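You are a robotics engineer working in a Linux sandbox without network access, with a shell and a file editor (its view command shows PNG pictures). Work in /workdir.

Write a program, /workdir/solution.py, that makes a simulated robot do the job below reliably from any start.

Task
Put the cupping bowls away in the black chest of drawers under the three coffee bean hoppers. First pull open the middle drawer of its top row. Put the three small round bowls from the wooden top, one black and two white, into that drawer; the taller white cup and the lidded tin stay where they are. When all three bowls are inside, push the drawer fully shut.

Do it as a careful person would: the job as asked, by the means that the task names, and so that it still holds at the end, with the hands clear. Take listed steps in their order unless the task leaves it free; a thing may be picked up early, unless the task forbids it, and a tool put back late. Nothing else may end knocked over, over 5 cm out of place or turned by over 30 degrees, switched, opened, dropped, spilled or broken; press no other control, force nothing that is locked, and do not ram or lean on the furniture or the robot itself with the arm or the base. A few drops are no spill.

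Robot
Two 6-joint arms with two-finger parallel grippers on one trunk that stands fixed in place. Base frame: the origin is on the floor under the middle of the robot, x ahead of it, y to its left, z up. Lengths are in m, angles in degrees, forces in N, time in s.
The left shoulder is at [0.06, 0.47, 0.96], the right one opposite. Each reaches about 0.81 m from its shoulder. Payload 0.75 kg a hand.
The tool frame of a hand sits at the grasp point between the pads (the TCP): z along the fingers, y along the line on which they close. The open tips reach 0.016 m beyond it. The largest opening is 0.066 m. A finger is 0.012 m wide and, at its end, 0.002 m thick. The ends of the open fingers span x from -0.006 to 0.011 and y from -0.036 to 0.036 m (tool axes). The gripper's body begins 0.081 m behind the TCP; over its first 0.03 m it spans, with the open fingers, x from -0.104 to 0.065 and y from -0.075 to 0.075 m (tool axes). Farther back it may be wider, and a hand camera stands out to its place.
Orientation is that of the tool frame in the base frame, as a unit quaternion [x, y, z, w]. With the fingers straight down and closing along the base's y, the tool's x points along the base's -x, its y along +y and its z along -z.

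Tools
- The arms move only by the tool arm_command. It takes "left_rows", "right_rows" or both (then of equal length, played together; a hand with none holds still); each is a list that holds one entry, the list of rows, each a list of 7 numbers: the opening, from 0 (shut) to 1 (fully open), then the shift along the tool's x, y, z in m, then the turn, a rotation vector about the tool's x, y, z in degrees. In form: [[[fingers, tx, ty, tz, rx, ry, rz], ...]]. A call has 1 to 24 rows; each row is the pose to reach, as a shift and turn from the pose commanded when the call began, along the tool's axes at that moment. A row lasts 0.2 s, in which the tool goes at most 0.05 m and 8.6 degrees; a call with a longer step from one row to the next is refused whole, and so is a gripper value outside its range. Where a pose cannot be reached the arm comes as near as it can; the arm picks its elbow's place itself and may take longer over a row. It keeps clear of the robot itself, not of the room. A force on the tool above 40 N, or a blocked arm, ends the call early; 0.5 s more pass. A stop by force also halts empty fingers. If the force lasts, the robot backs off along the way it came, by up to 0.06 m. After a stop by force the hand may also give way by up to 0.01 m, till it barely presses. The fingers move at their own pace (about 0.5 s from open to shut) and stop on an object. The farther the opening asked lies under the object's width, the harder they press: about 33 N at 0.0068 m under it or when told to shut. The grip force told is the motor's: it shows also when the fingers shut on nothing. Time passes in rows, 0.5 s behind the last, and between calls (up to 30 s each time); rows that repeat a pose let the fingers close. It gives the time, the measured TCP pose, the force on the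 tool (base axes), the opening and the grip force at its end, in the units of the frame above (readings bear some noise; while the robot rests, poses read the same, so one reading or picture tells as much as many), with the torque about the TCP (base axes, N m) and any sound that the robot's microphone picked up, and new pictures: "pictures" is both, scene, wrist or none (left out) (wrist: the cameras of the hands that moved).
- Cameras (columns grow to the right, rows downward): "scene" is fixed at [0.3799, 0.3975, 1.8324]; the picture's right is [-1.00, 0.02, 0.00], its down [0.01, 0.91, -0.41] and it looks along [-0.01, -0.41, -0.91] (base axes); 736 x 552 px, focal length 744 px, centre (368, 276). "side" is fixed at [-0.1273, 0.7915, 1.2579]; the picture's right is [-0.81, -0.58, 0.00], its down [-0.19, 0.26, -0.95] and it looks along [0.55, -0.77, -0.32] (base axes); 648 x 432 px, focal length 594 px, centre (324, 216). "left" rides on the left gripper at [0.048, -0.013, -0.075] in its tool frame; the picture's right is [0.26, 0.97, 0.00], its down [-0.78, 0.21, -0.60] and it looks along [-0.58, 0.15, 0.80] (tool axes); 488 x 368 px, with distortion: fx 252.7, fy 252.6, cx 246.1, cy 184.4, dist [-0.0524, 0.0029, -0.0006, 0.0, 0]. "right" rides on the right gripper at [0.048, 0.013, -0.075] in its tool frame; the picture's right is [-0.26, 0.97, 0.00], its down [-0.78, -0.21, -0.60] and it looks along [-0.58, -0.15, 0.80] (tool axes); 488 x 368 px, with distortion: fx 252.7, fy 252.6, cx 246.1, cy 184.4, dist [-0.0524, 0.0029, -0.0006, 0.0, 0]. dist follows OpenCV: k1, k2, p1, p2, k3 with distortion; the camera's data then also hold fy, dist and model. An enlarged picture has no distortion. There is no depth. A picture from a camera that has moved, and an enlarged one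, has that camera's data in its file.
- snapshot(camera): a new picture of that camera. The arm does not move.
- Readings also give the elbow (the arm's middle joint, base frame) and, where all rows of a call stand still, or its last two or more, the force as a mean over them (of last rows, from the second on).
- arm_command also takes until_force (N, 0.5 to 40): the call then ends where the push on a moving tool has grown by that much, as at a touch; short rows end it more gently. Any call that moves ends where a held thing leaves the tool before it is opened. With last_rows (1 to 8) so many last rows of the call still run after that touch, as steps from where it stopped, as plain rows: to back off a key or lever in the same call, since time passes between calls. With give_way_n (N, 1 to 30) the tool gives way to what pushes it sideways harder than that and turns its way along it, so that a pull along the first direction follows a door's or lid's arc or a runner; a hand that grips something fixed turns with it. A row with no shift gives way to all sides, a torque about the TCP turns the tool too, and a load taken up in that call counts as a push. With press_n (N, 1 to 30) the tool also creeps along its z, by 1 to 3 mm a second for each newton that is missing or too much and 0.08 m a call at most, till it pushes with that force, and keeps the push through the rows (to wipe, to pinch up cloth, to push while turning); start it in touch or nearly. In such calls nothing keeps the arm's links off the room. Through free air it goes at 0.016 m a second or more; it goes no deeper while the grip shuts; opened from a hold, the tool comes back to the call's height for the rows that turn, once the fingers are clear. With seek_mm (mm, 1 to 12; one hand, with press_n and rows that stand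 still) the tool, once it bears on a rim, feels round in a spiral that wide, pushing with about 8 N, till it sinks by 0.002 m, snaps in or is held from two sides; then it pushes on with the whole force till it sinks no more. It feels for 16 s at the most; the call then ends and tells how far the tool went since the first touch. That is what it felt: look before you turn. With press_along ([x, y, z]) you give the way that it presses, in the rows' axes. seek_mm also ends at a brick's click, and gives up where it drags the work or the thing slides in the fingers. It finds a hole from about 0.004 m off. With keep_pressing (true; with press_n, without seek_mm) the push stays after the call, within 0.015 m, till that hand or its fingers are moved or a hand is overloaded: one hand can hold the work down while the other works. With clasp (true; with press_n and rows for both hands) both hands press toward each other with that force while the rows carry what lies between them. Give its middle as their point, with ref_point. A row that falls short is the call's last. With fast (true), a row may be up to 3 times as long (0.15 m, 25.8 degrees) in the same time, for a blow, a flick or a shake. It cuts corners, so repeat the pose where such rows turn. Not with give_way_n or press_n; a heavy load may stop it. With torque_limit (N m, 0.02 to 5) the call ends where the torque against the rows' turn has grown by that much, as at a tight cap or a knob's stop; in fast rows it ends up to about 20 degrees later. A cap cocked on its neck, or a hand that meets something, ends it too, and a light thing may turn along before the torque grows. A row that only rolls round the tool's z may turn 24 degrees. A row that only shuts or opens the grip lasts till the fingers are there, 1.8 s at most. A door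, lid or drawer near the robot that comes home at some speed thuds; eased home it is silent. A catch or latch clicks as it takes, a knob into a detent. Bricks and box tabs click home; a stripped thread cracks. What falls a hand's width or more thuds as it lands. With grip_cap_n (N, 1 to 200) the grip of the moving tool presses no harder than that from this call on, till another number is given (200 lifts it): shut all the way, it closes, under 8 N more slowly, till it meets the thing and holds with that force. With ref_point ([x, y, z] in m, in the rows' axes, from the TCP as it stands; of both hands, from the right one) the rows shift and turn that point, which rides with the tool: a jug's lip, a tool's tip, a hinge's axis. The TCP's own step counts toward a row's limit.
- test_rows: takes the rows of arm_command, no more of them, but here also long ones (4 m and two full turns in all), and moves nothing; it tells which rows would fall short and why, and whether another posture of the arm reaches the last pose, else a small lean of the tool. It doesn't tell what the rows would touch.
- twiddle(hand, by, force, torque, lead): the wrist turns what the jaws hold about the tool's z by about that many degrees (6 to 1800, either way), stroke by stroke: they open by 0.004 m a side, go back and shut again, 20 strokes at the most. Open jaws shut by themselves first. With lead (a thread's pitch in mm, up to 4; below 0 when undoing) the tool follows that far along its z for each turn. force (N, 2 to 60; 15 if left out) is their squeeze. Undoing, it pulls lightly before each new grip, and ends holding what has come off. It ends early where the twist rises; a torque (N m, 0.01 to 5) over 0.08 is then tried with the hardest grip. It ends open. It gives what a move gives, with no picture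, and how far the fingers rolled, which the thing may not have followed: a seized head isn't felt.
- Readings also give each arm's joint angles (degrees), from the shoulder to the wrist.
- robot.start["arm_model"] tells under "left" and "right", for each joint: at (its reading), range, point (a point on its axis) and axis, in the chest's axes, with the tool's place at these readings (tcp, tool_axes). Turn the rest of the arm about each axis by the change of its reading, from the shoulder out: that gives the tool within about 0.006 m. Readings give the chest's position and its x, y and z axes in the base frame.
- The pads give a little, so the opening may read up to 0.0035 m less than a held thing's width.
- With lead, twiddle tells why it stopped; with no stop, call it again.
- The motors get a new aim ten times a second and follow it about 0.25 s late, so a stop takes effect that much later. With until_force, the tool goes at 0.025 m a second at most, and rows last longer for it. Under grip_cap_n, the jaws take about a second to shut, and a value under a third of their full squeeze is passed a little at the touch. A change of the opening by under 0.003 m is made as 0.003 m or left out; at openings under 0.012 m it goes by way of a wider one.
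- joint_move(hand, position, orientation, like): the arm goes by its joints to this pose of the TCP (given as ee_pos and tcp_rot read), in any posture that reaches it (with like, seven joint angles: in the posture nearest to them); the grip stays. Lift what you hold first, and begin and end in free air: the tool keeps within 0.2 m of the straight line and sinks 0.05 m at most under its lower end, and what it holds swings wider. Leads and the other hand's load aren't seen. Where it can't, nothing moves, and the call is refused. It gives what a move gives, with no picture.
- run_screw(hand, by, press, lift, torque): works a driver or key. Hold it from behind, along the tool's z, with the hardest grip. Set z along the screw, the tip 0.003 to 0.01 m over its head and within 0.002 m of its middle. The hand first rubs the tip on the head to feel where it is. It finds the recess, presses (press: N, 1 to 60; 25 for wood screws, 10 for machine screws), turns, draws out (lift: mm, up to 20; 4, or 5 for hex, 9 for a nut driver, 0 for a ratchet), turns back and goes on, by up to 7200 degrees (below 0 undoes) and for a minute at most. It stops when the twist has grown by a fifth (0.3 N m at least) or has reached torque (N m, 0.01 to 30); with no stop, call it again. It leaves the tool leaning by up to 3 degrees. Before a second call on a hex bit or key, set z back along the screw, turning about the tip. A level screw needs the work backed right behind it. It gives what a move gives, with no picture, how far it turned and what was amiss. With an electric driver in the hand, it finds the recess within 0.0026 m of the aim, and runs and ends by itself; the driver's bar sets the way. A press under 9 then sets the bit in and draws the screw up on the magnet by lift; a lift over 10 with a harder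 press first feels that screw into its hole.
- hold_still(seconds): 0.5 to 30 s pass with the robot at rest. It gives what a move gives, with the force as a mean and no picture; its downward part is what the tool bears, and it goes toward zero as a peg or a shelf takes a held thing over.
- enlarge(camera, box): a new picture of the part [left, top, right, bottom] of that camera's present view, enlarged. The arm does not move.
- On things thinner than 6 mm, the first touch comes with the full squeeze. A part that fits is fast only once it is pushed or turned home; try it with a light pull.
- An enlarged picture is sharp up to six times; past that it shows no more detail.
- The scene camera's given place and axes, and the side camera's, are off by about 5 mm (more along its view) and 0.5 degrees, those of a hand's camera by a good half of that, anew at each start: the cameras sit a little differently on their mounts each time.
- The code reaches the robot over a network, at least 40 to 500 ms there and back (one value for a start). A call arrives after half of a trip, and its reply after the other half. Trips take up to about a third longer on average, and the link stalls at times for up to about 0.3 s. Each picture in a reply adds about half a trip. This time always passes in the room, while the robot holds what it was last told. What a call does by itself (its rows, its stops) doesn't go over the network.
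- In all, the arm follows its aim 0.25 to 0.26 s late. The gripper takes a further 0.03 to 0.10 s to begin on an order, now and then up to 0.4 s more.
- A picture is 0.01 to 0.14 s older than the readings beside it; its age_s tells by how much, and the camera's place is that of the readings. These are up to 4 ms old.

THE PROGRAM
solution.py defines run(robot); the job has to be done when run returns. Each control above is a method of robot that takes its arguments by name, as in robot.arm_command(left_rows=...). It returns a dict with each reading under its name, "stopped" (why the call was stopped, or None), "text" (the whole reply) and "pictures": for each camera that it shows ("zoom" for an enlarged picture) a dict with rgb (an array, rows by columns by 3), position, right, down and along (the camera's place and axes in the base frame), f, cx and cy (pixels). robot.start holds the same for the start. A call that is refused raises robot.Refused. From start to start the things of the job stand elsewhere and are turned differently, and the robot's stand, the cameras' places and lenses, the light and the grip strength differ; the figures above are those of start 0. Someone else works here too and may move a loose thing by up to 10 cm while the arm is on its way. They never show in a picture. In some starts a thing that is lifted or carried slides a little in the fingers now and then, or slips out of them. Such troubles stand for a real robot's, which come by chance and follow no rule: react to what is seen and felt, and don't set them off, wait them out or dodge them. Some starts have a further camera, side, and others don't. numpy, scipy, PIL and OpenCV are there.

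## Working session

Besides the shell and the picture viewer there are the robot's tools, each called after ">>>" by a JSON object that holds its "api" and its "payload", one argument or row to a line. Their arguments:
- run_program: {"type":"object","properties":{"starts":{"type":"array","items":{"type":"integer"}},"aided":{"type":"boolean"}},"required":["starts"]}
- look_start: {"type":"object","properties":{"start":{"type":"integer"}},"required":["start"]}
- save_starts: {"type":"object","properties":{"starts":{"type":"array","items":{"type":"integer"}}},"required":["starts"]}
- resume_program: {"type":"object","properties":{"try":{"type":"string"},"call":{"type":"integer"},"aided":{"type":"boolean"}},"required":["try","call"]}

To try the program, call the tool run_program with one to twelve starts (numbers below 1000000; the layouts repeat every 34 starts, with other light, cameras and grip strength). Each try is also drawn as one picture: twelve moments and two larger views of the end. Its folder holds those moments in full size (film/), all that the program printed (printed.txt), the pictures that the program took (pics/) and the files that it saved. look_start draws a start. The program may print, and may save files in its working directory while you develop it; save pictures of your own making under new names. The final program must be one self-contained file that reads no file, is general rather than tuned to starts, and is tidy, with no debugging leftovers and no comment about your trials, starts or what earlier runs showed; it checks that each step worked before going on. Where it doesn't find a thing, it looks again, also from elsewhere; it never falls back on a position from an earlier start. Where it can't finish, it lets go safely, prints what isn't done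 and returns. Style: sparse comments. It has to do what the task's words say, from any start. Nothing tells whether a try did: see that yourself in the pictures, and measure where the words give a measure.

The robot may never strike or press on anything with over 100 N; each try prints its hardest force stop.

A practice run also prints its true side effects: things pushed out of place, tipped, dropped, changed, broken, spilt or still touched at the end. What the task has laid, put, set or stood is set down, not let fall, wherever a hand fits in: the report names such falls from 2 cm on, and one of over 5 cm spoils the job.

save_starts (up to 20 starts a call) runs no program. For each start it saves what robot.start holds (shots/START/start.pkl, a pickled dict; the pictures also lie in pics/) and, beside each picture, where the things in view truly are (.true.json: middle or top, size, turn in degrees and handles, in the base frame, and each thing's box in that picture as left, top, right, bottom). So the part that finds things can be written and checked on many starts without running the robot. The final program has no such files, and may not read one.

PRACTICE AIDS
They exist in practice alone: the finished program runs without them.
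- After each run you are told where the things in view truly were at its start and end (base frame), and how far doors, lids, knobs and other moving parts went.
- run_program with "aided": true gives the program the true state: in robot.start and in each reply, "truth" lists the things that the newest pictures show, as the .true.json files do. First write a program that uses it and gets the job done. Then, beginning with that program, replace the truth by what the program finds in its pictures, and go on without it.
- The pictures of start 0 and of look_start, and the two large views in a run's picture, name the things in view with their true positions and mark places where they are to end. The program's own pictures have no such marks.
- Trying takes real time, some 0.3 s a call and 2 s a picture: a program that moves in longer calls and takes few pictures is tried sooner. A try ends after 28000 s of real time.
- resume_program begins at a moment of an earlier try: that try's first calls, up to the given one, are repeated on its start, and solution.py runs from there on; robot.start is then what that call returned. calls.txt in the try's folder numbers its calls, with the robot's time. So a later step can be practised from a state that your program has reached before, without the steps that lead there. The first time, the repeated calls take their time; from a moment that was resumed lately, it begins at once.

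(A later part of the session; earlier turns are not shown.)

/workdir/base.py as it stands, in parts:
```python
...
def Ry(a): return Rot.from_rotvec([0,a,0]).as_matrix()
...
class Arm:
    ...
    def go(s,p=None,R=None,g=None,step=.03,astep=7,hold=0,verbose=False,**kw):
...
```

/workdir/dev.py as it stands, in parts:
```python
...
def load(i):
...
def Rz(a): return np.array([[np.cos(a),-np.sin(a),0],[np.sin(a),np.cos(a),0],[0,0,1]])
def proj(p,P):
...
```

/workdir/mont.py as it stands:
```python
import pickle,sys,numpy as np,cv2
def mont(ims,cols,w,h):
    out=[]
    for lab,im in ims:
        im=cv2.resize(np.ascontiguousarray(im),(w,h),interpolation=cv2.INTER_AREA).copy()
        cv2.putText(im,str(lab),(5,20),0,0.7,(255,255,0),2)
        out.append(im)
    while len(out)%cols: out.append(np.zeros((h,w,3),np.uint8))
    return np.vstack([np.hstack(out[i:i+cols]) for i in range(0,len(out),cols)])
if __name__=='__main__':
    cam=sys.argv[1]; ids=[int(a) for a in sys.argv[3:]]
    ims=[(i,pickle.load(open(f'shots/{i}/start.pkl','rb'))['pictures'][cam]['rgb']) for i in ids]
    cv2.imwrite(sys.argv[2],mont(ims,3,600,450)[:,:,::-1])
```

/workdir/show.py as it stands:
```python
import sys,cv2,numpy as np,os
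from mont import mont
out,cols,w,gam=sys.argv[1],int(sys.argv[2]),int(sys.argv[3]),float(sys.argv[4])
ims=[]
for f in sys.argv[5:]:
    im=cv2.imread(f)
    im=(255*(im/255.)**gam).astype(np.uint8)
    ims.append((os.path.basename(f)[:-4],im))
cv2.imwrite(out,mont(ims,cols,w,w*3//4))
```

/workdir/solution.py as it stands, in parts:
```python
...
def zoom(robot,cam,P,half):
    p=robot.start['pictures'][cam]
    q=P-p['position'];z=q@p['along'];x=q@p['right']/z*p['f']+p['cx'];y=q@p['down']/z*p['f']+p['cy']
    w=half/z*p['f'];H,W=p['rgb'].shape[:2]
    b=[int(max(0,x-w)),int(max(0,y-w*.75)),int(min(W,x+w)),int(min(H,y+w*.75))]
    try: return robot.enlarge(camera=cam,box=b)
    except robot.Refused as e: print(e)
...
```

>>> {"api": "run_program", "payload": {
  "starts": [21,17],
  "aided": true
}}

```text
start 21: the program ran to its end; ended at 28 s after 20 calls; force stops 0; side effects: none; picture: runs/005_start21/film.png
truly, at the start (base frame, m): top spare lid drawer middle [0.642, -0.31, 0.754], slid to 0.0 (shut 0.0, open 0.218); cupping bowl middle [0.339, -0.516, 0.93], turned -29.0 degrees; cupping bowl middle [0.501, -0.347, 0.93], turned 45.0 degrees; cupping bowl middle [0.498, -0.528, 0.93], turned 45.0 degrees; decaf bean bin lever middle [0.565, -0.418, 1.166], turned to -0.0 degrees (shut 0.0, open 50.0); refill tin lid middle [0.593, -0.581, 1.025], turned -135.0 degrees; refill tin middle [0.593, -0.581, 0.955], turned -135.0 degrees; locker door nine middle [0.724, 0.581, 1.208], turned to 0.0 degrees (shut 0.0, open 95.0); kenya bean bin lever middle [0.713, -0.27, 1.166], turned to -0.0 degrees (shut 0.0, open 50.0); locker door thirteen middle [0.724, 0.581, 0.982], turned to 0.0 degrees (shut 0.0, open 95.0); top sachet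 drawer middle [0.43, -0.522, 0.754], slid to 0.0 (shut 0.0, open 0.218); decaf bean bin hopper lid middle [0.634, -0.408, 1.466], turned to -0.0 degrees (shut 0.0, open 100.0)
truly, at the end (base frame, m): top spare lid drawer middle [0.497, -0.165, 0.754], slid to 0.2056 (shut 0.0, open 0.218); cupping bowl middle [0.339, -0.516, 0.93], turned -29.0 degrees; inside of the top spare lid drawer top [0.535, -0.203, 0.696], turned -135.0 degrees; cupping bowl middle [0.501, -0.347, 0.93], turned 45.0 degrees; cupping bowl middle [0.498, -0.528, 0.93], turned 45.0 degrees; locker door nine middle [0.724, 0.581, 1.208], turned to 0.0 degrees (shut 0.0, open 95.0); locker door thirteen middle [0.724, 0.581, 0.982], turned to 0.0 degrees (shut 0.0, open 95.0); decaf bean bin lever middle [0.565, -0.418, 1.166], turned to -0.0 degrees (shut 0.0, open 50.0)
truly, parts that move: top spare lid drawer slides from 0 (shut) to 218 (open) mm: 0 at the start, 0 to 218.4 on the way, 205.6 at the end; decaf bean bin lever turns from 0 (shut) to 50 (open) degrees: -0 at the start, -0 to -0 on the way, -0 at the end; locker door nine turns from 0 (shut) to 95 (open) degrees: 0 at the start, 0 to 0 on the way, 0 at the end; kenya bean bin lever turns from 0 (shut) to 50 (open) degrees: -0 at the start, -0 to -0 on the way, -0 at the end; locker door thirteen turns from 0 (shut) to 95 (open) degrees: 0 at the start, 0 to 0 on the way, 0 at the end; top sachet drawer slides from 0 (shut) to 218 (open) mm: 0 at the start, 0 to 0 on the way, 0 at the end; decaf bean bin hopper lid turns from 0 (shut) to 100 (open) degrees: -0 at the start, -0 to -0 on the way, -0 at the end; brazil bean bin lever turns from 0 (shut) to 50 (open) degrees: -0 at the start, -0 to -0 on the way, -0 at the end
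go right t 2.8 cmd [ 0.4379 -0.1059  1.039 ] err [-0.9 -1.1  0.8] [-0.2 -0.1 -0.2] F [-18.3 -23.6 -12.5] w 0.04 j [ 51.5  39.4   0.   36.5 -20.9 105.7   1.3] None
go right t 5.3 cmd [ 0.4379 -0.1059  0.889 ] err [ 2.3 -0.3  6.2] [ 0.4 -0.2 -0.3] F [1.2 4.2 5.5] w 0.04 j [ 63.2  41.2   0.   79.9 -64.2  76.3  37.2] None
go right t 7.0 cmd [ 0.513  -0.1957  0.8083] err [1.5 1.7 6.5] [ 0.2 -0.5 -0.4] F [1.5 3.7 3.9] w 0.04 j [ 50.1  46.2   0.   89.6 -76.7  62.1  48.3] None
go right t 8.5 cmd [ 0.544 -0.212  0.789] err [-2.2  0.2  2.9] [-0.2 -0.1 -0.2] F [-15.1  -8.9   8.9] w 0.04 j [ 46.1  49.9   0.   87.1 -79.7  59.1  48.4] None
go right t 10.3 cmd [ 0.544 -0.212  0.789] err [-4.   2.2 -3.8] [-0.8  0.8  0.8] F [-9.1 -4.9  2.9] w 0.0065 j [ 46.3  50.6   0.   87.  -79.8  58.5  47.7] None
go right t 14.4 cmd [ 0.3814 -0.0494  0.789 ] err [ 4.1 -7.2 -5.9] [-2.1  0.1  1.1] F [ -4.2 -14.9  -0.1] w 0.0059 j [ 64.5  46.8   0.   79.2 -42.8  58.5  38. ] None
go right t 16.3 cmd [ 0.3814 -0.0494  0.789 ] err [ 1.8 -4.3 -5.2] [-1.  -0.3  0.1] F [ -5.5 -12.    1.1] w 0.0259 j [ 64.8  46.8   0.   79.  -42.7  58.5  39.7] None
go right t 18.1 cmd [ 0.3541 -0.0404  0.83  ] err [  2.5  -4.6 -19.6] [-2.   0.2  0. ] F [ 7.2 15.4 -8.3] w 0.0259 j [ 68.1  43.8   0.   78.9 -40.6  63.3  38.9] None
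go right t 20.6 cmd [ 0.4591 -0.1271  1.039 ] err [-0.  -0.3  1.2] [-0.4 -0.5 -0.2] F [-22.7 -20.4 -12.3] w 0.0659 j [ 40.9  40.2   0.   32.6  -0.7 107.1  -4.2] None
go right t 24.2 cmd [ 0.4591 -0.1271  1.039 ] err [ 0.9  1.2 -6. ] [-0.8  0.4  0.4] F [4.9 4.  2.7] w 0.0061 j [ 40.8  41.6   0.   31.5  -0.3 107.8  85.2] None
go right t 27.9 cmd [ 0.1904 -0.2827  1.139 ] err [ 3.1  4.4 -2.1] [-0.7 -0.5 -0.7] F [7.  8.4 7.6] w 0.0661 j [ 55.8 -21.7   0.   97.1  -0.8 105.   11.2] None
[{'name': 'inside of the top spare lid drawer', 'top': [0.535, -0.203, 0.696], 'size': [0.232, 0.256], 'yaw': -135.0}]
[{'name': 'inside of the top spare lid drawer', 'top': [0.535, -0.203, 0.696], 'size': [0.232, 0.256], 'yaw': -135.0}]

start 17: the program ran to its end; ended at 30 s after 20 calls; force stops 0; side effects: none; picture: runs/005_start17/film.png
truly, at the start (base frame, m): top spare lid drawer middle [0.642, -0.31, 0.754], slid to 0.0 (shut 0.0, open 0.218); cupping bowl middle [0.435, -0.422, 0.93], turned 129.0 degrees; cupping bowl middle [0.52, -0.328, 0.93], turned 45.0 degrees; cupping bowl middle [0.465, -0.595, 0.93], turned -178.0 degrees; decaf bean bin lever middle [0.565, -0.418, 1.166], turned to -0.0 degrees (shut 0.0, open 50.0); refill tin lid middle [0.611, -0.563, 1.025], turned -135.0 degrees; locker door thirteen middle [0.724, 0.581, 0.982], turned to 0.0 degrees (shut 0.0, open 95.0); refill tin middle [0.611, -0.563, 0.955], turned -135.0 degrees; top sachet drawer middle [0.43, -0.522, 0.754], slid to 0.0 (shut 0.0, open 0.218)
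truly, at the end (base frame, m): top spare lid drawer middle [0.492, -0.16, 0.754], slid to 0.2119 (shut 0.0, open 0.218); cupping bowl middle [0.435, -0.422, 0.93], turned 129.0 degrees; inside of the top spare lid drawer top [0.531, -0.199, 0.696], turned -135.0 degrees; cupping bowl middle [0.52, -0.328, 0.93], turned 45.0 degrees; cupping bowl middle [0.465, -0.595, 0.93], turned -178.0 degrees; locker door thirteen middle [0.724, 0.581, 0.982], turned to 0.0 degrees (shut 0.0, open 95.0); decaf bean bin lever middle [0.565, -0.418, 1.166], turned to -0.0 degrees (shut 0.0, open 50.0)
truly, parts that move: top spare lid drawer slides from 0 (shut) to 218 (open) mm: 0 at the start, 0 to 218.4 on the way, 211.9 at the end; decaf bean bin lever turns from 0 (shut) to 50 (open) degrees: -0 at the start, -0 to -0 on the way, -0 at the end; locker door thirteen turns from 0 (shut) to 95 (open) degrees: 0 at the start, 0 to 0 on the way, 0 at the end; top sachet drawer slides from 0 (shut) to 218 (open) mm: 0 at the start, 0 to 0 on the way, 0 at the end; kenya bean bin lever turns from 0 (shut) to 50 (open) degrees: -0 at the start, -0 to -0 on the way, -0 at the end; brazil bean bin lever turns from 0 (shut) to 50 (open) degrees: -0 at the start, -0 to -0 on the way, -0 at the end; second spare lid drawer slides from 0 (shut) to 218 (open) mm: 0 at the start, 0 to 0 on the way, 0 at the end; top napkin drawer slides from 0 (shut) to 218 (open) mm: 0 at the start, 0 to 0 on the way, 0 at the end
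go right t 3.3 cmd [ 0.4379 -0.1059  1.039 ] err [-1.8 -1.1 -3. ] [-0.3  0.5  0. ] F [-19.  -25.  -12.5] w 0.04 j [ 51.4  39.2   0.   37.5 -20.4 105.1   1.2] None
go right t 5.8 cmd [ 0.4379 -0.1059  0.889 ] err [ 2.4 -0.3  3.7] [ 0.1  0.1 -0.6] F [2.5 4.8 4.9] w 0.04 j [ 63.1  41.7   0.   79.4 -64.   76.7  36.8] None
go right t 7.5 cmd [ 0.513  -0.1957  0.8083] err [1.7 3.3 4.3] [ 0.  -0.3 -0.2] F [2.8 4.6 4.1] w 0.04 j [ 50.2  46.5   0.   89.2 -76.5  62.   47.9] None
go right t 8.9 cmd [ 0.544 -0.212  0.789] err [-2.1 -0.3 -0.3] [-0.5  0.3 -0.2] F [-12.  -10.9   8.1] w 0.04 j [ 46.1  50.4   0.   86.8 -79.5  59.1  47.9] None
go right t 10.6 cmd [ 0.544 -0.212  0.789] err [ 0.2 -1.1  1.2] [-0.6  0.2 -0.3] F [-11.1 -10.4   8.6] w 0.0065 j [ 45.9  50.4   0.   86.5 -79.6  59.1  47.8] None
go right t 14.7 cmd [ 0.3814 -0.0494  0.789 ] err [  7.4 -11.5  -2.6] [-1.6 -0.4 -0.6] F [ -8.5 -26.4   4.7] w 0.0065 j [ 64.1  46.3   0.   79.5 -43.   58.9  39.3] None
go right t 17.4 cmd [ 0.3814 -0.0494  0.789 ] err [  7.5 -11.6  -2.6] [-1.7 -0.2 -0.6] F [-0.8 -4.4 -0.1] w 0.0264 j [ 64.   46.4   0.   79.4 -42.8  59.   39.1] None
go right t 19.3 cmd [ 0.3541 -0.0404  0.83  ] err [  1.1  -5.6 -20.6] [-2.2  0.5 -0.1] F [ 4.6  9.3 -8.8] w 0.0264 j [ 68.   43.8   0.   79.  -40.2  63.5  38.6] None
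go right t 21.9 cmd [ 0.4591 -0.1271  1.039 ] err [ 0.1 -0.5 -2.8] [-0.4 -0.   0.1] F [-25.8 -20.9 -14.4] w 0.066 j [ 40.8  40.4   0.   32.9  -0.3 107.   -4.5] None
go right t 25.5 cmd [ 0.4591 -0.1271  1.039 ] err [ 1.3  1.3 -2.1] [-0.4  0.   0.3] F [-0.8 -0.5  1.4] w 0.0074 j [ 40.8  41.4   0.   30.9  -0.2 108.   85.3] None
go right t 29.2 cmd [ 0.1904 -0.2827  1.139 ] err [ 3.6  5.  -3.7] [-0.4 -0.2 -0.4] F [7.7 9.5 8.6] w 0.0657 j [ 55.4 -21.6   0.   97.3  -0.4 104.6  10.7] None
[{'name': 'inside of the top spare lid drawer', 'top': [0.531, -0.199, 0.696], 'size': [0.232, 0.256], 'yaw': -135.0}]
[{'name': 'inside of the top spare lid drawer', 'top': [0.531, -0.199, 0.696], 'size': [0.232, 0.256], 'yaw': -135.0}]
```

```bash
cd /workdir; ls runs/005_start21/pics | grep zoom.png; python3 show.py view/a.png 3 660 0.6 runs/005_start21/pics/*zoom.png;  python3 show.py view/b.png 3 660 0.6 runs/005_start17/pics/*zoom.png; python3 -c "
import cv2,glob
for f in sorted(glob.glob('runs/005_start*/pics/*zoom.png')): print(f,cv2.imread(f).shape)"
```

```text
002_zoom.png
003_zoom.png
009_zoom.png
012_zoom.png
017_zoom.png
020_zoom.png
021_zoom.png
023_zoom.png
runs/005_start17/pics/002_zoom.png (432, 648, 3)
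runs/005_start17/pics/003_zoom.png (432, 648, 3)
runs/005_start17/pics/009_zoom.png (432, 648, 3)
runs/005_start17/pics/012_zoom.png (432, 648, 3)
runs/005_start17/pics/017_zoom.png (432, 648, 3)
runs/005_start17/pics/019_zoom.png (432, 648, 3)
runs/005_start17/pics/020_zoom.png (432, 648, 3)
runs/005_start17/pics/023_zoom.png (552, 736, 3)
runs/005_start21/pics/002_zoom.png (432, 648, 3)
runs/005_start21/pics/003_zoom.png (432, 648, 3)
runs/005_start21/pics/009_zoom.png (432, 648, 3)
runs/005_start21/pics/012_zoom.png (432, 648, 3)
runs/005_start21/pics/017_zoom.png (432, 648, 3)
runs/005_start21/pics/020_zoom.png (432, 648, 3)
runs/005_start21/pics/021_zoom.png (432, 648, 3)
runs/005_start21/pics/023_zoom.png (552, 736, 3)
```

View /workdir/view/a.png

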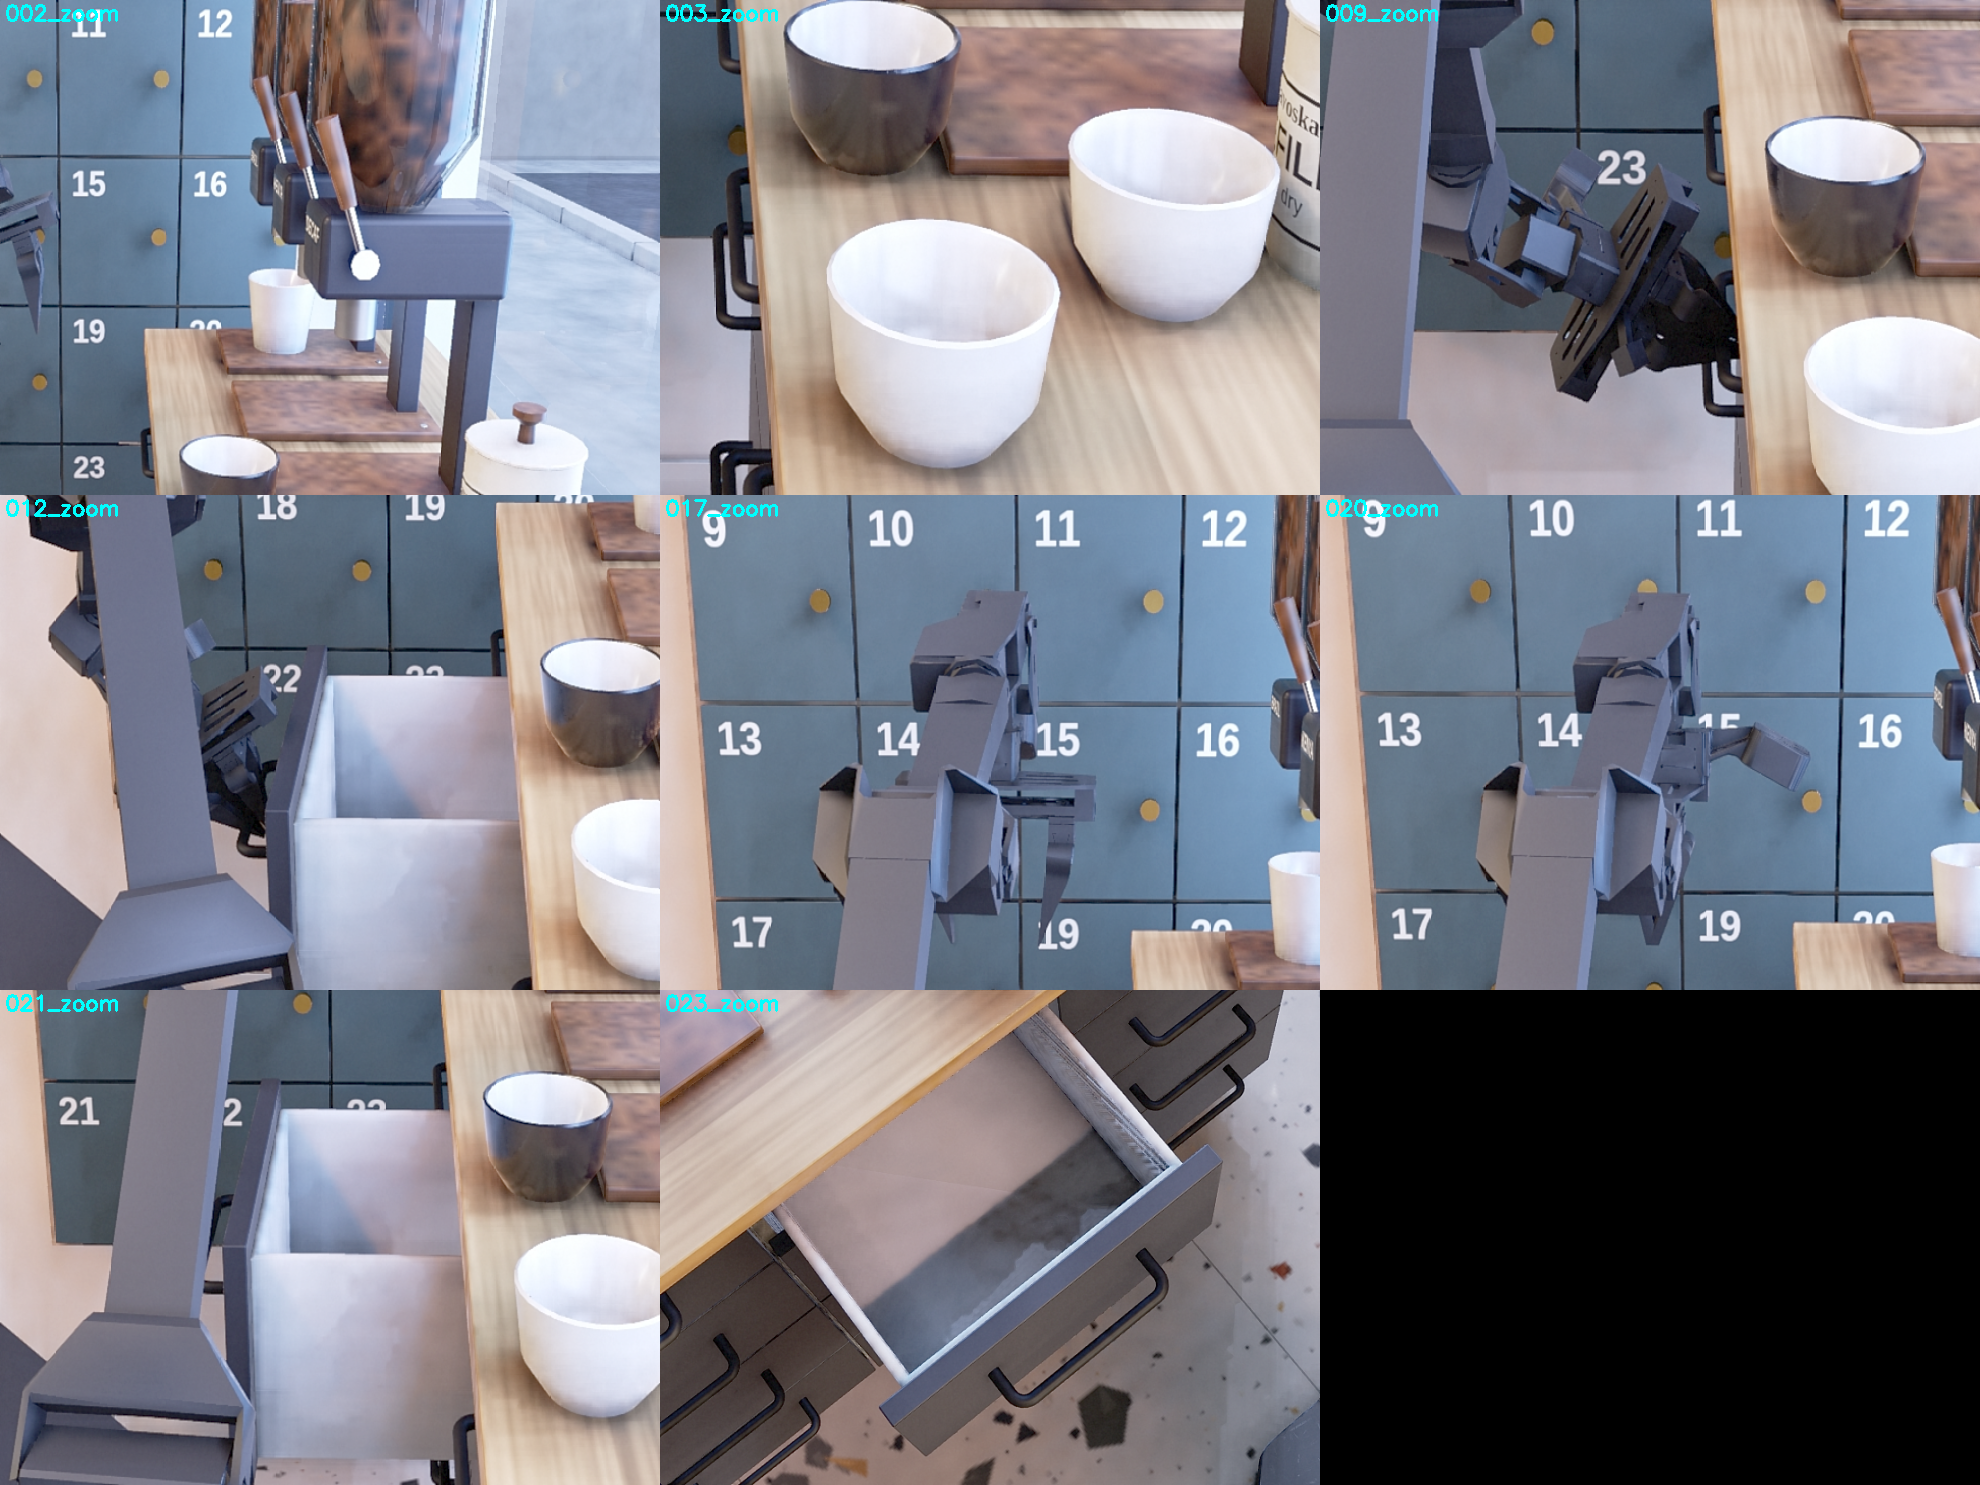

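View /workdir/view/b.png

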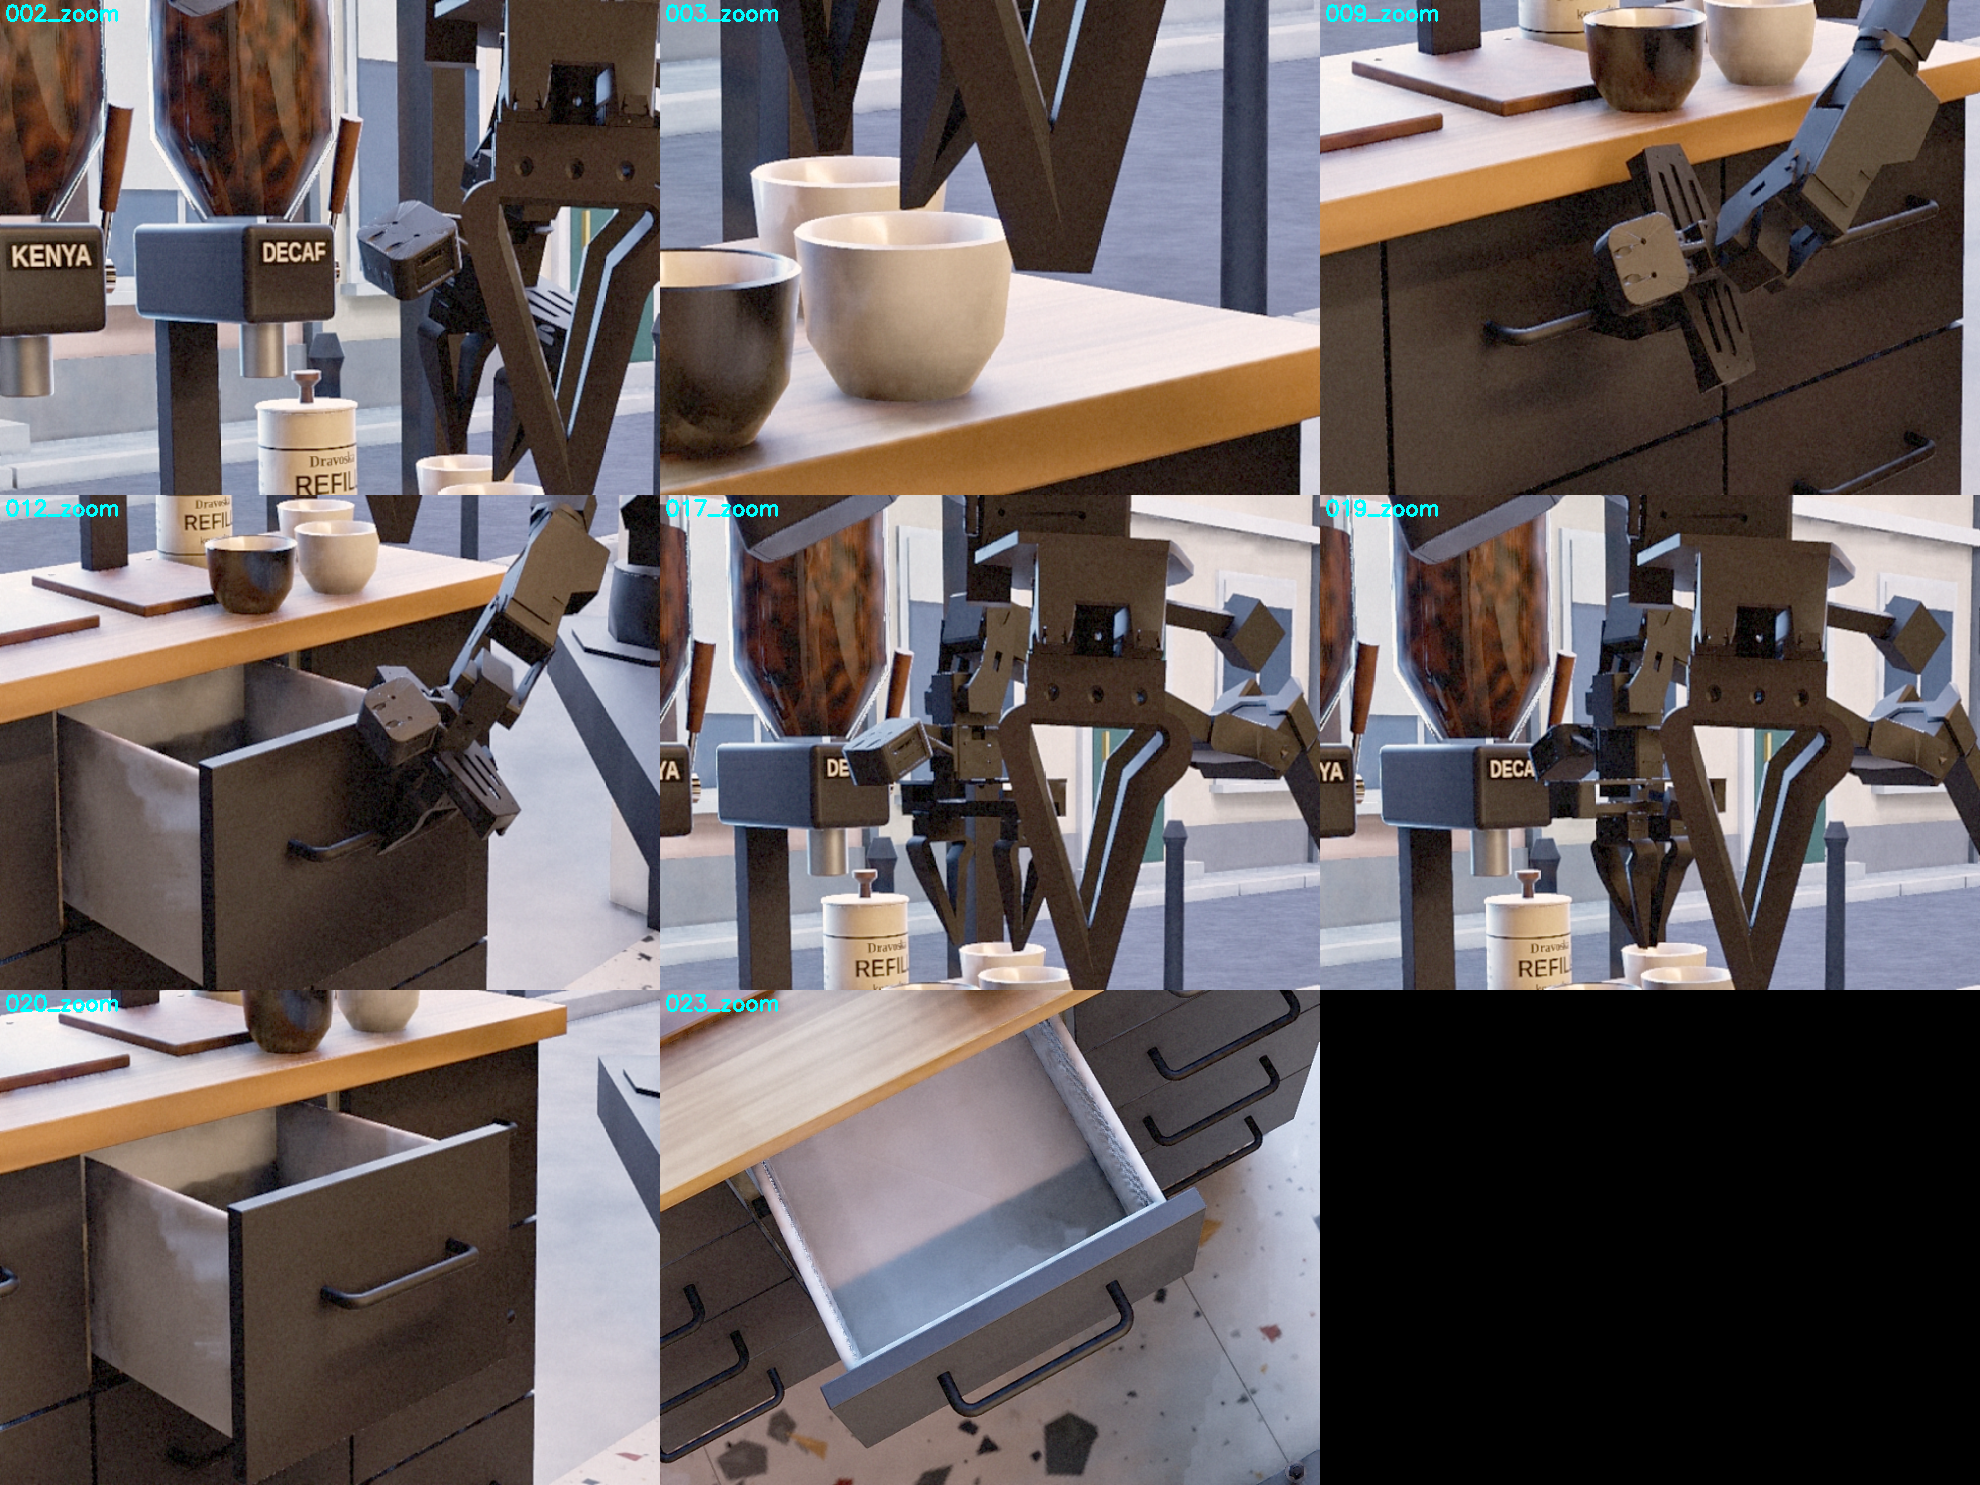

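```bash
cd /workdir; cat >> dev.py <<'E'
def pic(path):
    p=json.load(open(path[:-4]+'.json')); p={k:(np.array(v) if isinstance(v,list) else v) for k,v in p.items()}
    p['rgb']=cv2.imread(path)[:,:,::-1].copy(); return p
def plane(p,o,ax,ay,xr,yr,res,grid=0.05,gam=.6):
    X,Y=np.meshgrid(np.arange(xr[0],xr[1],res),np.arange(yr[1],yr[0],-res))
    P=np.asarray(o)+X[...,None]*np.asarray(ax)+Y[...,None]*np.asarray(ay)
    uv=proj(p,P).astype(np.float32)-0.5
    im=cv2.remap(p['rgb'],uv[...,0],uv[...,1],cv2.INTER_CUBIC)
    im=(255*(im/255.)**gam).astype(np.uint8);ov=im.copy()
    for x in np.arange(np.ceil(xr[0]/grid)*grid,xr[1],grid):
        c=int(round((x-xr[0])/res));cv2.line(ov,(c,0),(c,im.shape[0]),(0,255,0),1);cv2.putText(im,f'{x:.2f}',(c+2,12),0,.4,(255,0,0),1);cv2.putText(ov,f'{x:.2f}',(c+2,12),0,.4,(255,0,0),1)
    for y in np.arange(np.ceil(yr[0]/grid)*grid,yr[1],grid):
        c=int(round((yr[1]-y)/res));cv2.line(ov,(0,c),(im.shape[1],c),(0,255,0),1);cv2.putText(im,f'{y:.2f}',(2,c-2),0,.4,(255,0,0),1);cv2.putText(ov,f'{y:.2f}',(2,c-2),0,.4,(255,0,0),1)
    return cv2.addWeighted(im,.6,ov,.4,0)
def tile(ims,cols,out):
    H=max(i.shape[0] for i in ims);W=max(i.shape[1] for i in ims)
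    ims=[np.pad(i,((0,H-i.shape[0]),(0,W-i.shape[1]),(0,0))) for i in ims]
    while len(ims)%cols: ims.append(ims[0]*0)
    cv2.imwrite(out,np.vstack([np.hstack(ims[i:i+cols]) for i in range(0,len(ims),cols)])[:,:,::-1])
E
python3 - <<'E'
from dev import *
s,h,yaw,b,th=load(21);C=Rz(yaw);U,V,Z=C.T;o=np.array([h[0],h[1],0])
a=plane(pic('runs/005_start21/pics/021_zoom.png'),o-.137*V,U,Z,(-.27,.13),(.62,.95),.0005,.02)
b_=plane(pic('runs/005_start21/pics/002_zoom.png'),o-.131*V,U,Z,(0,.4),(.98,1.31),.0005,.02)
s,h,yaw,b,th=load(17);o=np.array([h[0],h[1],0])
c=plane(pic('runs/005_start17/pics/020_zoom.png'),o+(.033-.212)*U,-V,Z,(-.2,.2),(.62,.95),.0005,.02)
d=plane(pic('runs/005_start17/pics/023_zoom.png'),o+.84*Z,-V,U,(-.2,.2),(-.27,.06),.0005,.02)
tile([a,b_,c,d],2,'view/a.png')
E
```

```text
(no output)
```

View /workdir/view/a.png

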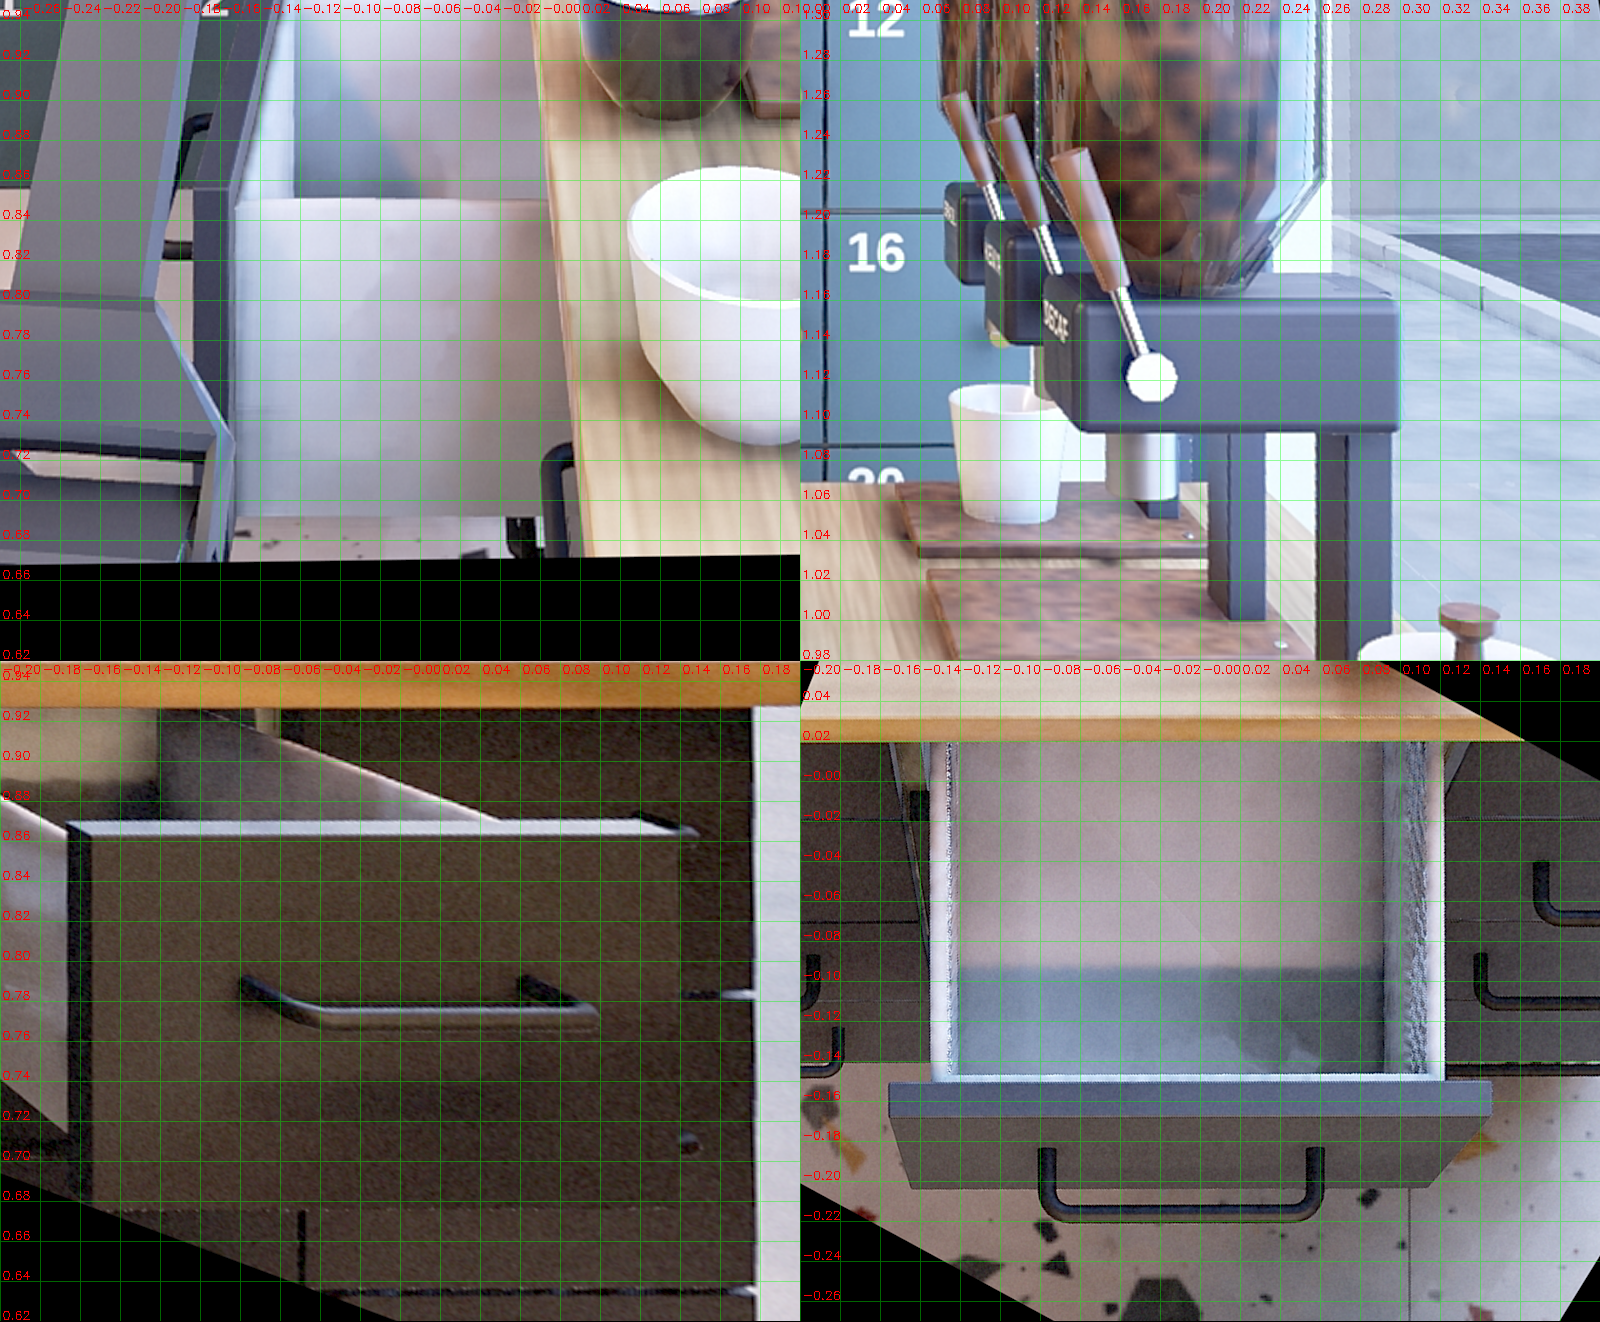

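```bash
cd /workdir; python3 - <<'E'
from dev import *
for i in range(34):
    s,h,yaw,b,th=load(i);p=s['pictures']['side']
    print(i,p['position'],p['along'],p['f'])
E
```

```text
0 [-0.1273  0.7915  1.2579] [ 0.5512 -0.7712 -0.3186] 593.5
1 [ 0.9008 -0.8269  1.2013] [-0.5333  0.8319 -0.1536] 513.5
2 [-0.9951 -0.5978  1.5191] [ 0.9155  0.242  -0.3213] 578.6
3 [ 0.251  -0.7922  1.2202] [ 0.2169  0.9598 -0.1783] 593.5
4 [ 0.3186 -0.8748  1.2338] [ 0.1043  0.9755 -0.1935] 593.5
5 [ 0.066  -1.0086  1.1771] [ 0.3908  0.9115 -0.1284] 593.5
6 [ 0.4278 -0.7896  1.2917] [-0.0106  0.9569 -0.2902] 593.5
7 [ 0.1157 -1.1296  1.4753] [ 0.3496  0.8721 -0.3424] 593.5
8 [ 0.3027 -0.7822  1.3312] [ 0.2455  0.9149 -0.3205] 593.5
9 [-1.2586 -0.5989  1.4296] [ 0.9402  0.2441 -0.2377] 593.5
10 [0.4437 0.9149 1.1844] [-0.0295 -0.9835 -0.1783] 593.5
11 [-0.6519 -0.5105  1.3498] [ 0.9208  0.2671 -0.2844] 459.7
12 [-1.4569  0.0113  1.6248] [ 0.9409 -0.1187 -0.3171] 593.5
13 [0.4905 0.9232 1.1377] [ 0.0091 -0.9911 -0.133 ] 593.5
14 [0.4637 0.908  1.2197] [-0.0515 -0.9702 -0.2367] 593.5
15 [0.4719 1.2658 1.2542] [-0.0245 -0.9843 -0.1746] 593.5
16 [-0.9367 -0.4376  1.4302] [ 0.9452  0.1761 -0.275 ] 593.5
17 [0.4053 0.916  1.1543] [ 0.0125 -0.9891 -0.1467] 593.5
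18 [-1.0278 -0.045   1.297 ] [ 0.9763 -0.0616 -0.2073] 593.5
19 [0.1028 1.5675 1.5122] [ 0.1584 -0.9471 -0.279 ] 593.5
20 [-0.5688 -0.3211  1.3846] [ 0.9442  0.042  -0.3266] 593.5
21 [-0.2072 -0.901   1.3291] [ 0.6584  0.682  -0.3185] 593.5
22 [-1.0123  0.1566  1.5548] [ 0.9142 -0.2198 -0.3404] 557.1
23 [0.287  1.2473 1.3396] [ 0.0923 -0.9729 -0.2122] 593.5
24 [ 0.2503 -0.8676  1.2698] [ 0.2314  0.9425 -0.2411] 557.1
25 [0.315  0.9177 1.226 ] [ 0.0899 -0.9762 -0.1972] 593.5
26 [-0.6976 -0.9036  1.2461] [ 0.8891  0.4138 -0.1956] 464.7
27 [ 0.1081 -0.6674  1.2121] [ 0.5055  0.8368 -0.2104] 593.5
28 [-0.9545 -0.388   1.2944] [ 0.9691  0.1676 -0.1812] 593.5
29 [ 0.3664 -0.5972  1.3413] [ 0.1531  0.9124 -0.3797] 593.5
30 [0.2615 0.9293 1.1498] [ 0.1199 -0.9802 -0.1578] 593.5
31 [0.3786 0.9381 1.1746] [ 0.0375 -0.9866 -0.159 ] 593.5
32 [0.3398 0.9212 1.2087] [ 0.0819 -0.9834 -0.1618] 593.5
33 [ 0.0942 -0.9238  1.1627] [ 0.2878  0.9482 -0.1348] 593.5
```

```bash
cd /workdir; cat base.py > solution.py; cat >> solution.py <<'E'
import pickle
def zoom(robot,cam,P,half):
    p=robot.start['pictures'][cam]
    q=P-p['position'];z=q@p['along'];x=q@p['right']/z*p['f']+p['cx'];y=q@p['down']/z*p['f']+p['cy']
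    w=half/z*p['f'];H,W=p['rgb'].shape[:2]
    b=[int(max(0,x-w)),int(max(0,y-w*H/W)),int(min(W,x+w)),int(min(H,y+w*H/W))]
    try: return robot.enlarge(camera=cam,box=b)
    except robot.Refused as e: print(e)
def run(robot):
    A=Arm(robot,'left');B=Arm(robot,'right');out=[]
    B.go([.2,-.3,1.1])
    D=Ry(np.pi)
    def shot(back=.09,half=.21):
        r=zoom(robot,'side',A.p-A.R[:,2]*back,half);out.append((r['pictures']['zoom'],A.p,A.R,A.w,A.j))
    A.go([.5,.5,1.15],D,g=1);shot()
    A.go(R=Rz(np.pi/2)@D);shot()
    A.go(g=0,hold=3);shot()
    A.go(R=D);A.go(R=Rz(-np.pi/2)@D);shot()
    A.go(R=D);A.go([.55,.5,1.25],Ry(np.pi*.6));shot(.16,.25)
    A.go(R=A.cR@Rz(np.pi/2));shot(.16,.25)
    A.go(R=A.cR@Rz(-np.pi/2))
    A.go([.42,.72,1.25],Rz(np.pi/2)@Ry(np.pi/2),g=1);shot(.09,.2)
    pickle.dump(out,open('grip.pkl','wb'))
E
```

```text
(no output)
```

>>> {"api": "run_program", "payload": {
  "starts": [15],
  "aided": true
}}

```text
start 15: the program ran to its end; ended at 33 s after 18 calls; force stops 0; side effects: none; picture: runs/006_start15/film.png
truly, at the start (base frame, m): top spare lid drawer middle [0.642, -0.31, 0.754], slid to 0.0 (shut 0.0, open 0.218); cupping bowl middle [0.286, -0.537, 0.93], turned -33.0 degrees; cupping bowl middle [0.472, -0.505, 0.93], turned -8.0 degrees; cupping bowl middle [0.399, -0.607, 0.93], turned -46.0 degrees; decaf bean bin lever middle [0.565, -0.418, 1.166], turned to -0.0 degrees (shut 0.0, open 50.0); refill tin lid middle [0.474, -0.7, 1.025], turned -135.0 degrees; refill tin middle [0.474, -0.7, 0.955], turned -135.0 degrees; decaf bean bin hopper lid middle [0.634, -0.408, 1.466], turned to -0.0 degrees (shut 0.0, open 100.0); locker door nine middle [0.724, 0.581, 1.208], turned to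 0.0 degrees (shut 0.0, open 95.0); kenya bean bin lever middle [0.713, -0.27, 1.166], turned to -0.0 degrees (shut 0.0, open 50.0)
truly, at the end (base frame, m): top spare lid drawer middle [0.642, -0.31, 0.754], slid to 0.0 (shut 0.0, open 0.218); cupping bowl middle [0.286, -0.537, 0.93], turned -33.0 degrees; cupping bowl middle [0.472, -0.505, 0.93], turned -8.0 degrees; cupping bowl middle [0.399, -0.607, 0.93], turned -46.0 degrees; locker door nine middle [0.724, 0.581, 1.208], turned to 0.0 degrees (shut 0.0, open 95.0); decaf bean bin lever middle [0.565, -0.418, 1.166], turned to -0.0 degrees (shut 0.0, open 50.0); locker door thirteen middle [0.724, 0.581, 0.982], turned to 0.0 degrees (shut 0.0, open 95.0)
truly, parts that move: top spare lid drawer slides from 0 (shut) to 218 (open) mm: 0 at the start, 0 to 0 on the way, 0 at the end; decaf bean bin lever turns from 0 (shut) to 50 (open) degrees: -0 at the start, -0 to -0 on the way, -0 at the end; decaf bean bin hopper lid turns from 0 (shut) to 100 (open) degrees: -0 at the start, -0 to -0 on the way, -0 at the end; locker door nine turns from 0 (shut) to 95 (open) degrees: 0 at the start, 0 to 0 on the way, 0 at the end; kenya bean bin lever turns from 0 (shut) to 50 (open) degrees: -0 at the start, -0 to -0 on the way, -0 at the end; locker door thirteen turns from 0 (shut) to 95 (open) degrees: 0 at the start, 0 to 0 on the way, 0 at the end; locker door ten turns from 0 (shut) to 95 (open) degrees: 0 at the start, 0 to 0 on the way, 0 at the end; locker door fourteen turns from 0 (shut) to 95 (open) degrees: 0 at the start, 0 to 0 on the way, 0 at the end
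go right t 2.3 cmd [ 0.2 -0.3  1.1] err [ 1.2 -0.2  1. ] [-0.7 -0.2  0. ] F [4.5 2.5 7.6] w 0.066 j [ 50.6 -25.1   0.  106.7  -0.4  99.1  50.4] None
go left t 4.3 cmd [0.5  0.5  1.15] err [-1.8 -0.2 -0.2] [ 0.   0.3 -0.1] F [-23.   -2.4 -18.5] w 0.066 j [ -3.9  23.5   0.   39.1   0.  117.8  -4.1] None
go left t 7.8 cmd [0.5  0.5  1.15] err [ 1.7  0.3 -2.8] [-0.1  0.2 -0.2] F [-2.2 -0.4 -1.8] w 0.066 j [ -4.   24.2   0.   38.5   0.2 117.6  85.9] None
go left t 9.7 cmd [0.5  0.5  1.15] err [ 1.7  0.3 -2.7] [-0.1  0.2  0. ] F [-5.7  0.6 -4.1] w 0.0 j [ -4.   24.2   0.   38.5   0.2 117.6  86. ] None
go left t 13.1 cmd [0.5  0.5  1.15] err [ 1.3  0.6 -2.4] [-0.1  0.3  0.6] F [-16.5  -2.3 -13.2] w 0.0 j [-4.000e+00  2.420e+01  0.000e+00  3.830e+01  1.000e-01  1.179e+02
 -3.400e+00] None
go left t 16.4 cmd [0.5  0.5  1.15] err [ 1.3  0.4 -2.3] [-0.1  0.4  0.6] F [3.5 0.5 4. ] w 0.0 j [-4.000e+00  2.420e+01  0.000e+00  3.830e+01  1.000e-01  1.178e+02
 -9.340e+01] None
go left t 19.7 cmd [0.5  0.5  1.15] err [ 1.5  0.5 -2.4] [-0.1  0.3 -0.2] F [-14.   -0.5 -10.3] w 0.0 j [-4.000e+00  2.430e+01  0.000e+00  3.830e+01  1.000e-01  1.178e+02
 -4.200e+00] None
go left t 22.7 cmd [0.55 0.5  1.25] err [  6.5   0.4 -10.9] [-0.3  1.7  0.1] F [14.3  1.   9.2] w 0.0 j [ -5.6  -8.9   0.   91.1  11.4  28.  -11.8] None
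go left t 26.1 cmd [0.55 0.5  1.25] err [  5.9   0.6 -10. ] [-0.4  1.4 -0.1] F [ 8.3 -0.6  2.1] w 0.0 j [  -5.8   -9.     0.    91.2   12.1   27.8 -102.4] None
go left t 29.6 cmd [0.55 0.5  1.25] err [  5.5   1.6 -10. ] [0.1 1.2 0.2] F [9.6 1.5 4.2] w 0.0 j [ -5.7  -9.1   0.   91.4  11.3  27.5 -12. ] None
go left t 33.1 cmd [0.42 0.72 1.25] err [ 0.1 -1.6 -4.5] [-0.9  0.6 -0.3] F [-13.4  -1.6  -6.3] w 0.0658 j [ -7.7   0.5   0.   91.5 -89.3  81.8  91.3] None
```

```bash
cd /workdir; python3 - <<'E'
from dev import *
out=pickle.load(open('runs/006_start15/grip.pkl','rb'))
ims=[]
for k,(p,P,R,w,j) in enumerate(out):
    X,Y,Z=R.T
    if k in(0,4): ims.append(plane(p,P,X,-Z,(-.14,.11),(-.03,.25),.0004,.02,.45))
    elif k in(1,2,3,5): ims.append(plane(p,P,Y,-Z,(-.125,.125),(-.03,.25),.0004,.02,.45))
    else: ims.append(plane(p,P-.09*Z,Y,-X,(-.125,.125),(-.1,.15),.0004,.02,.45))
tile([ims[i] for i in (0,1,2,3,4,6)],3,'view/a.png')
E
```

```text
(no output)
```

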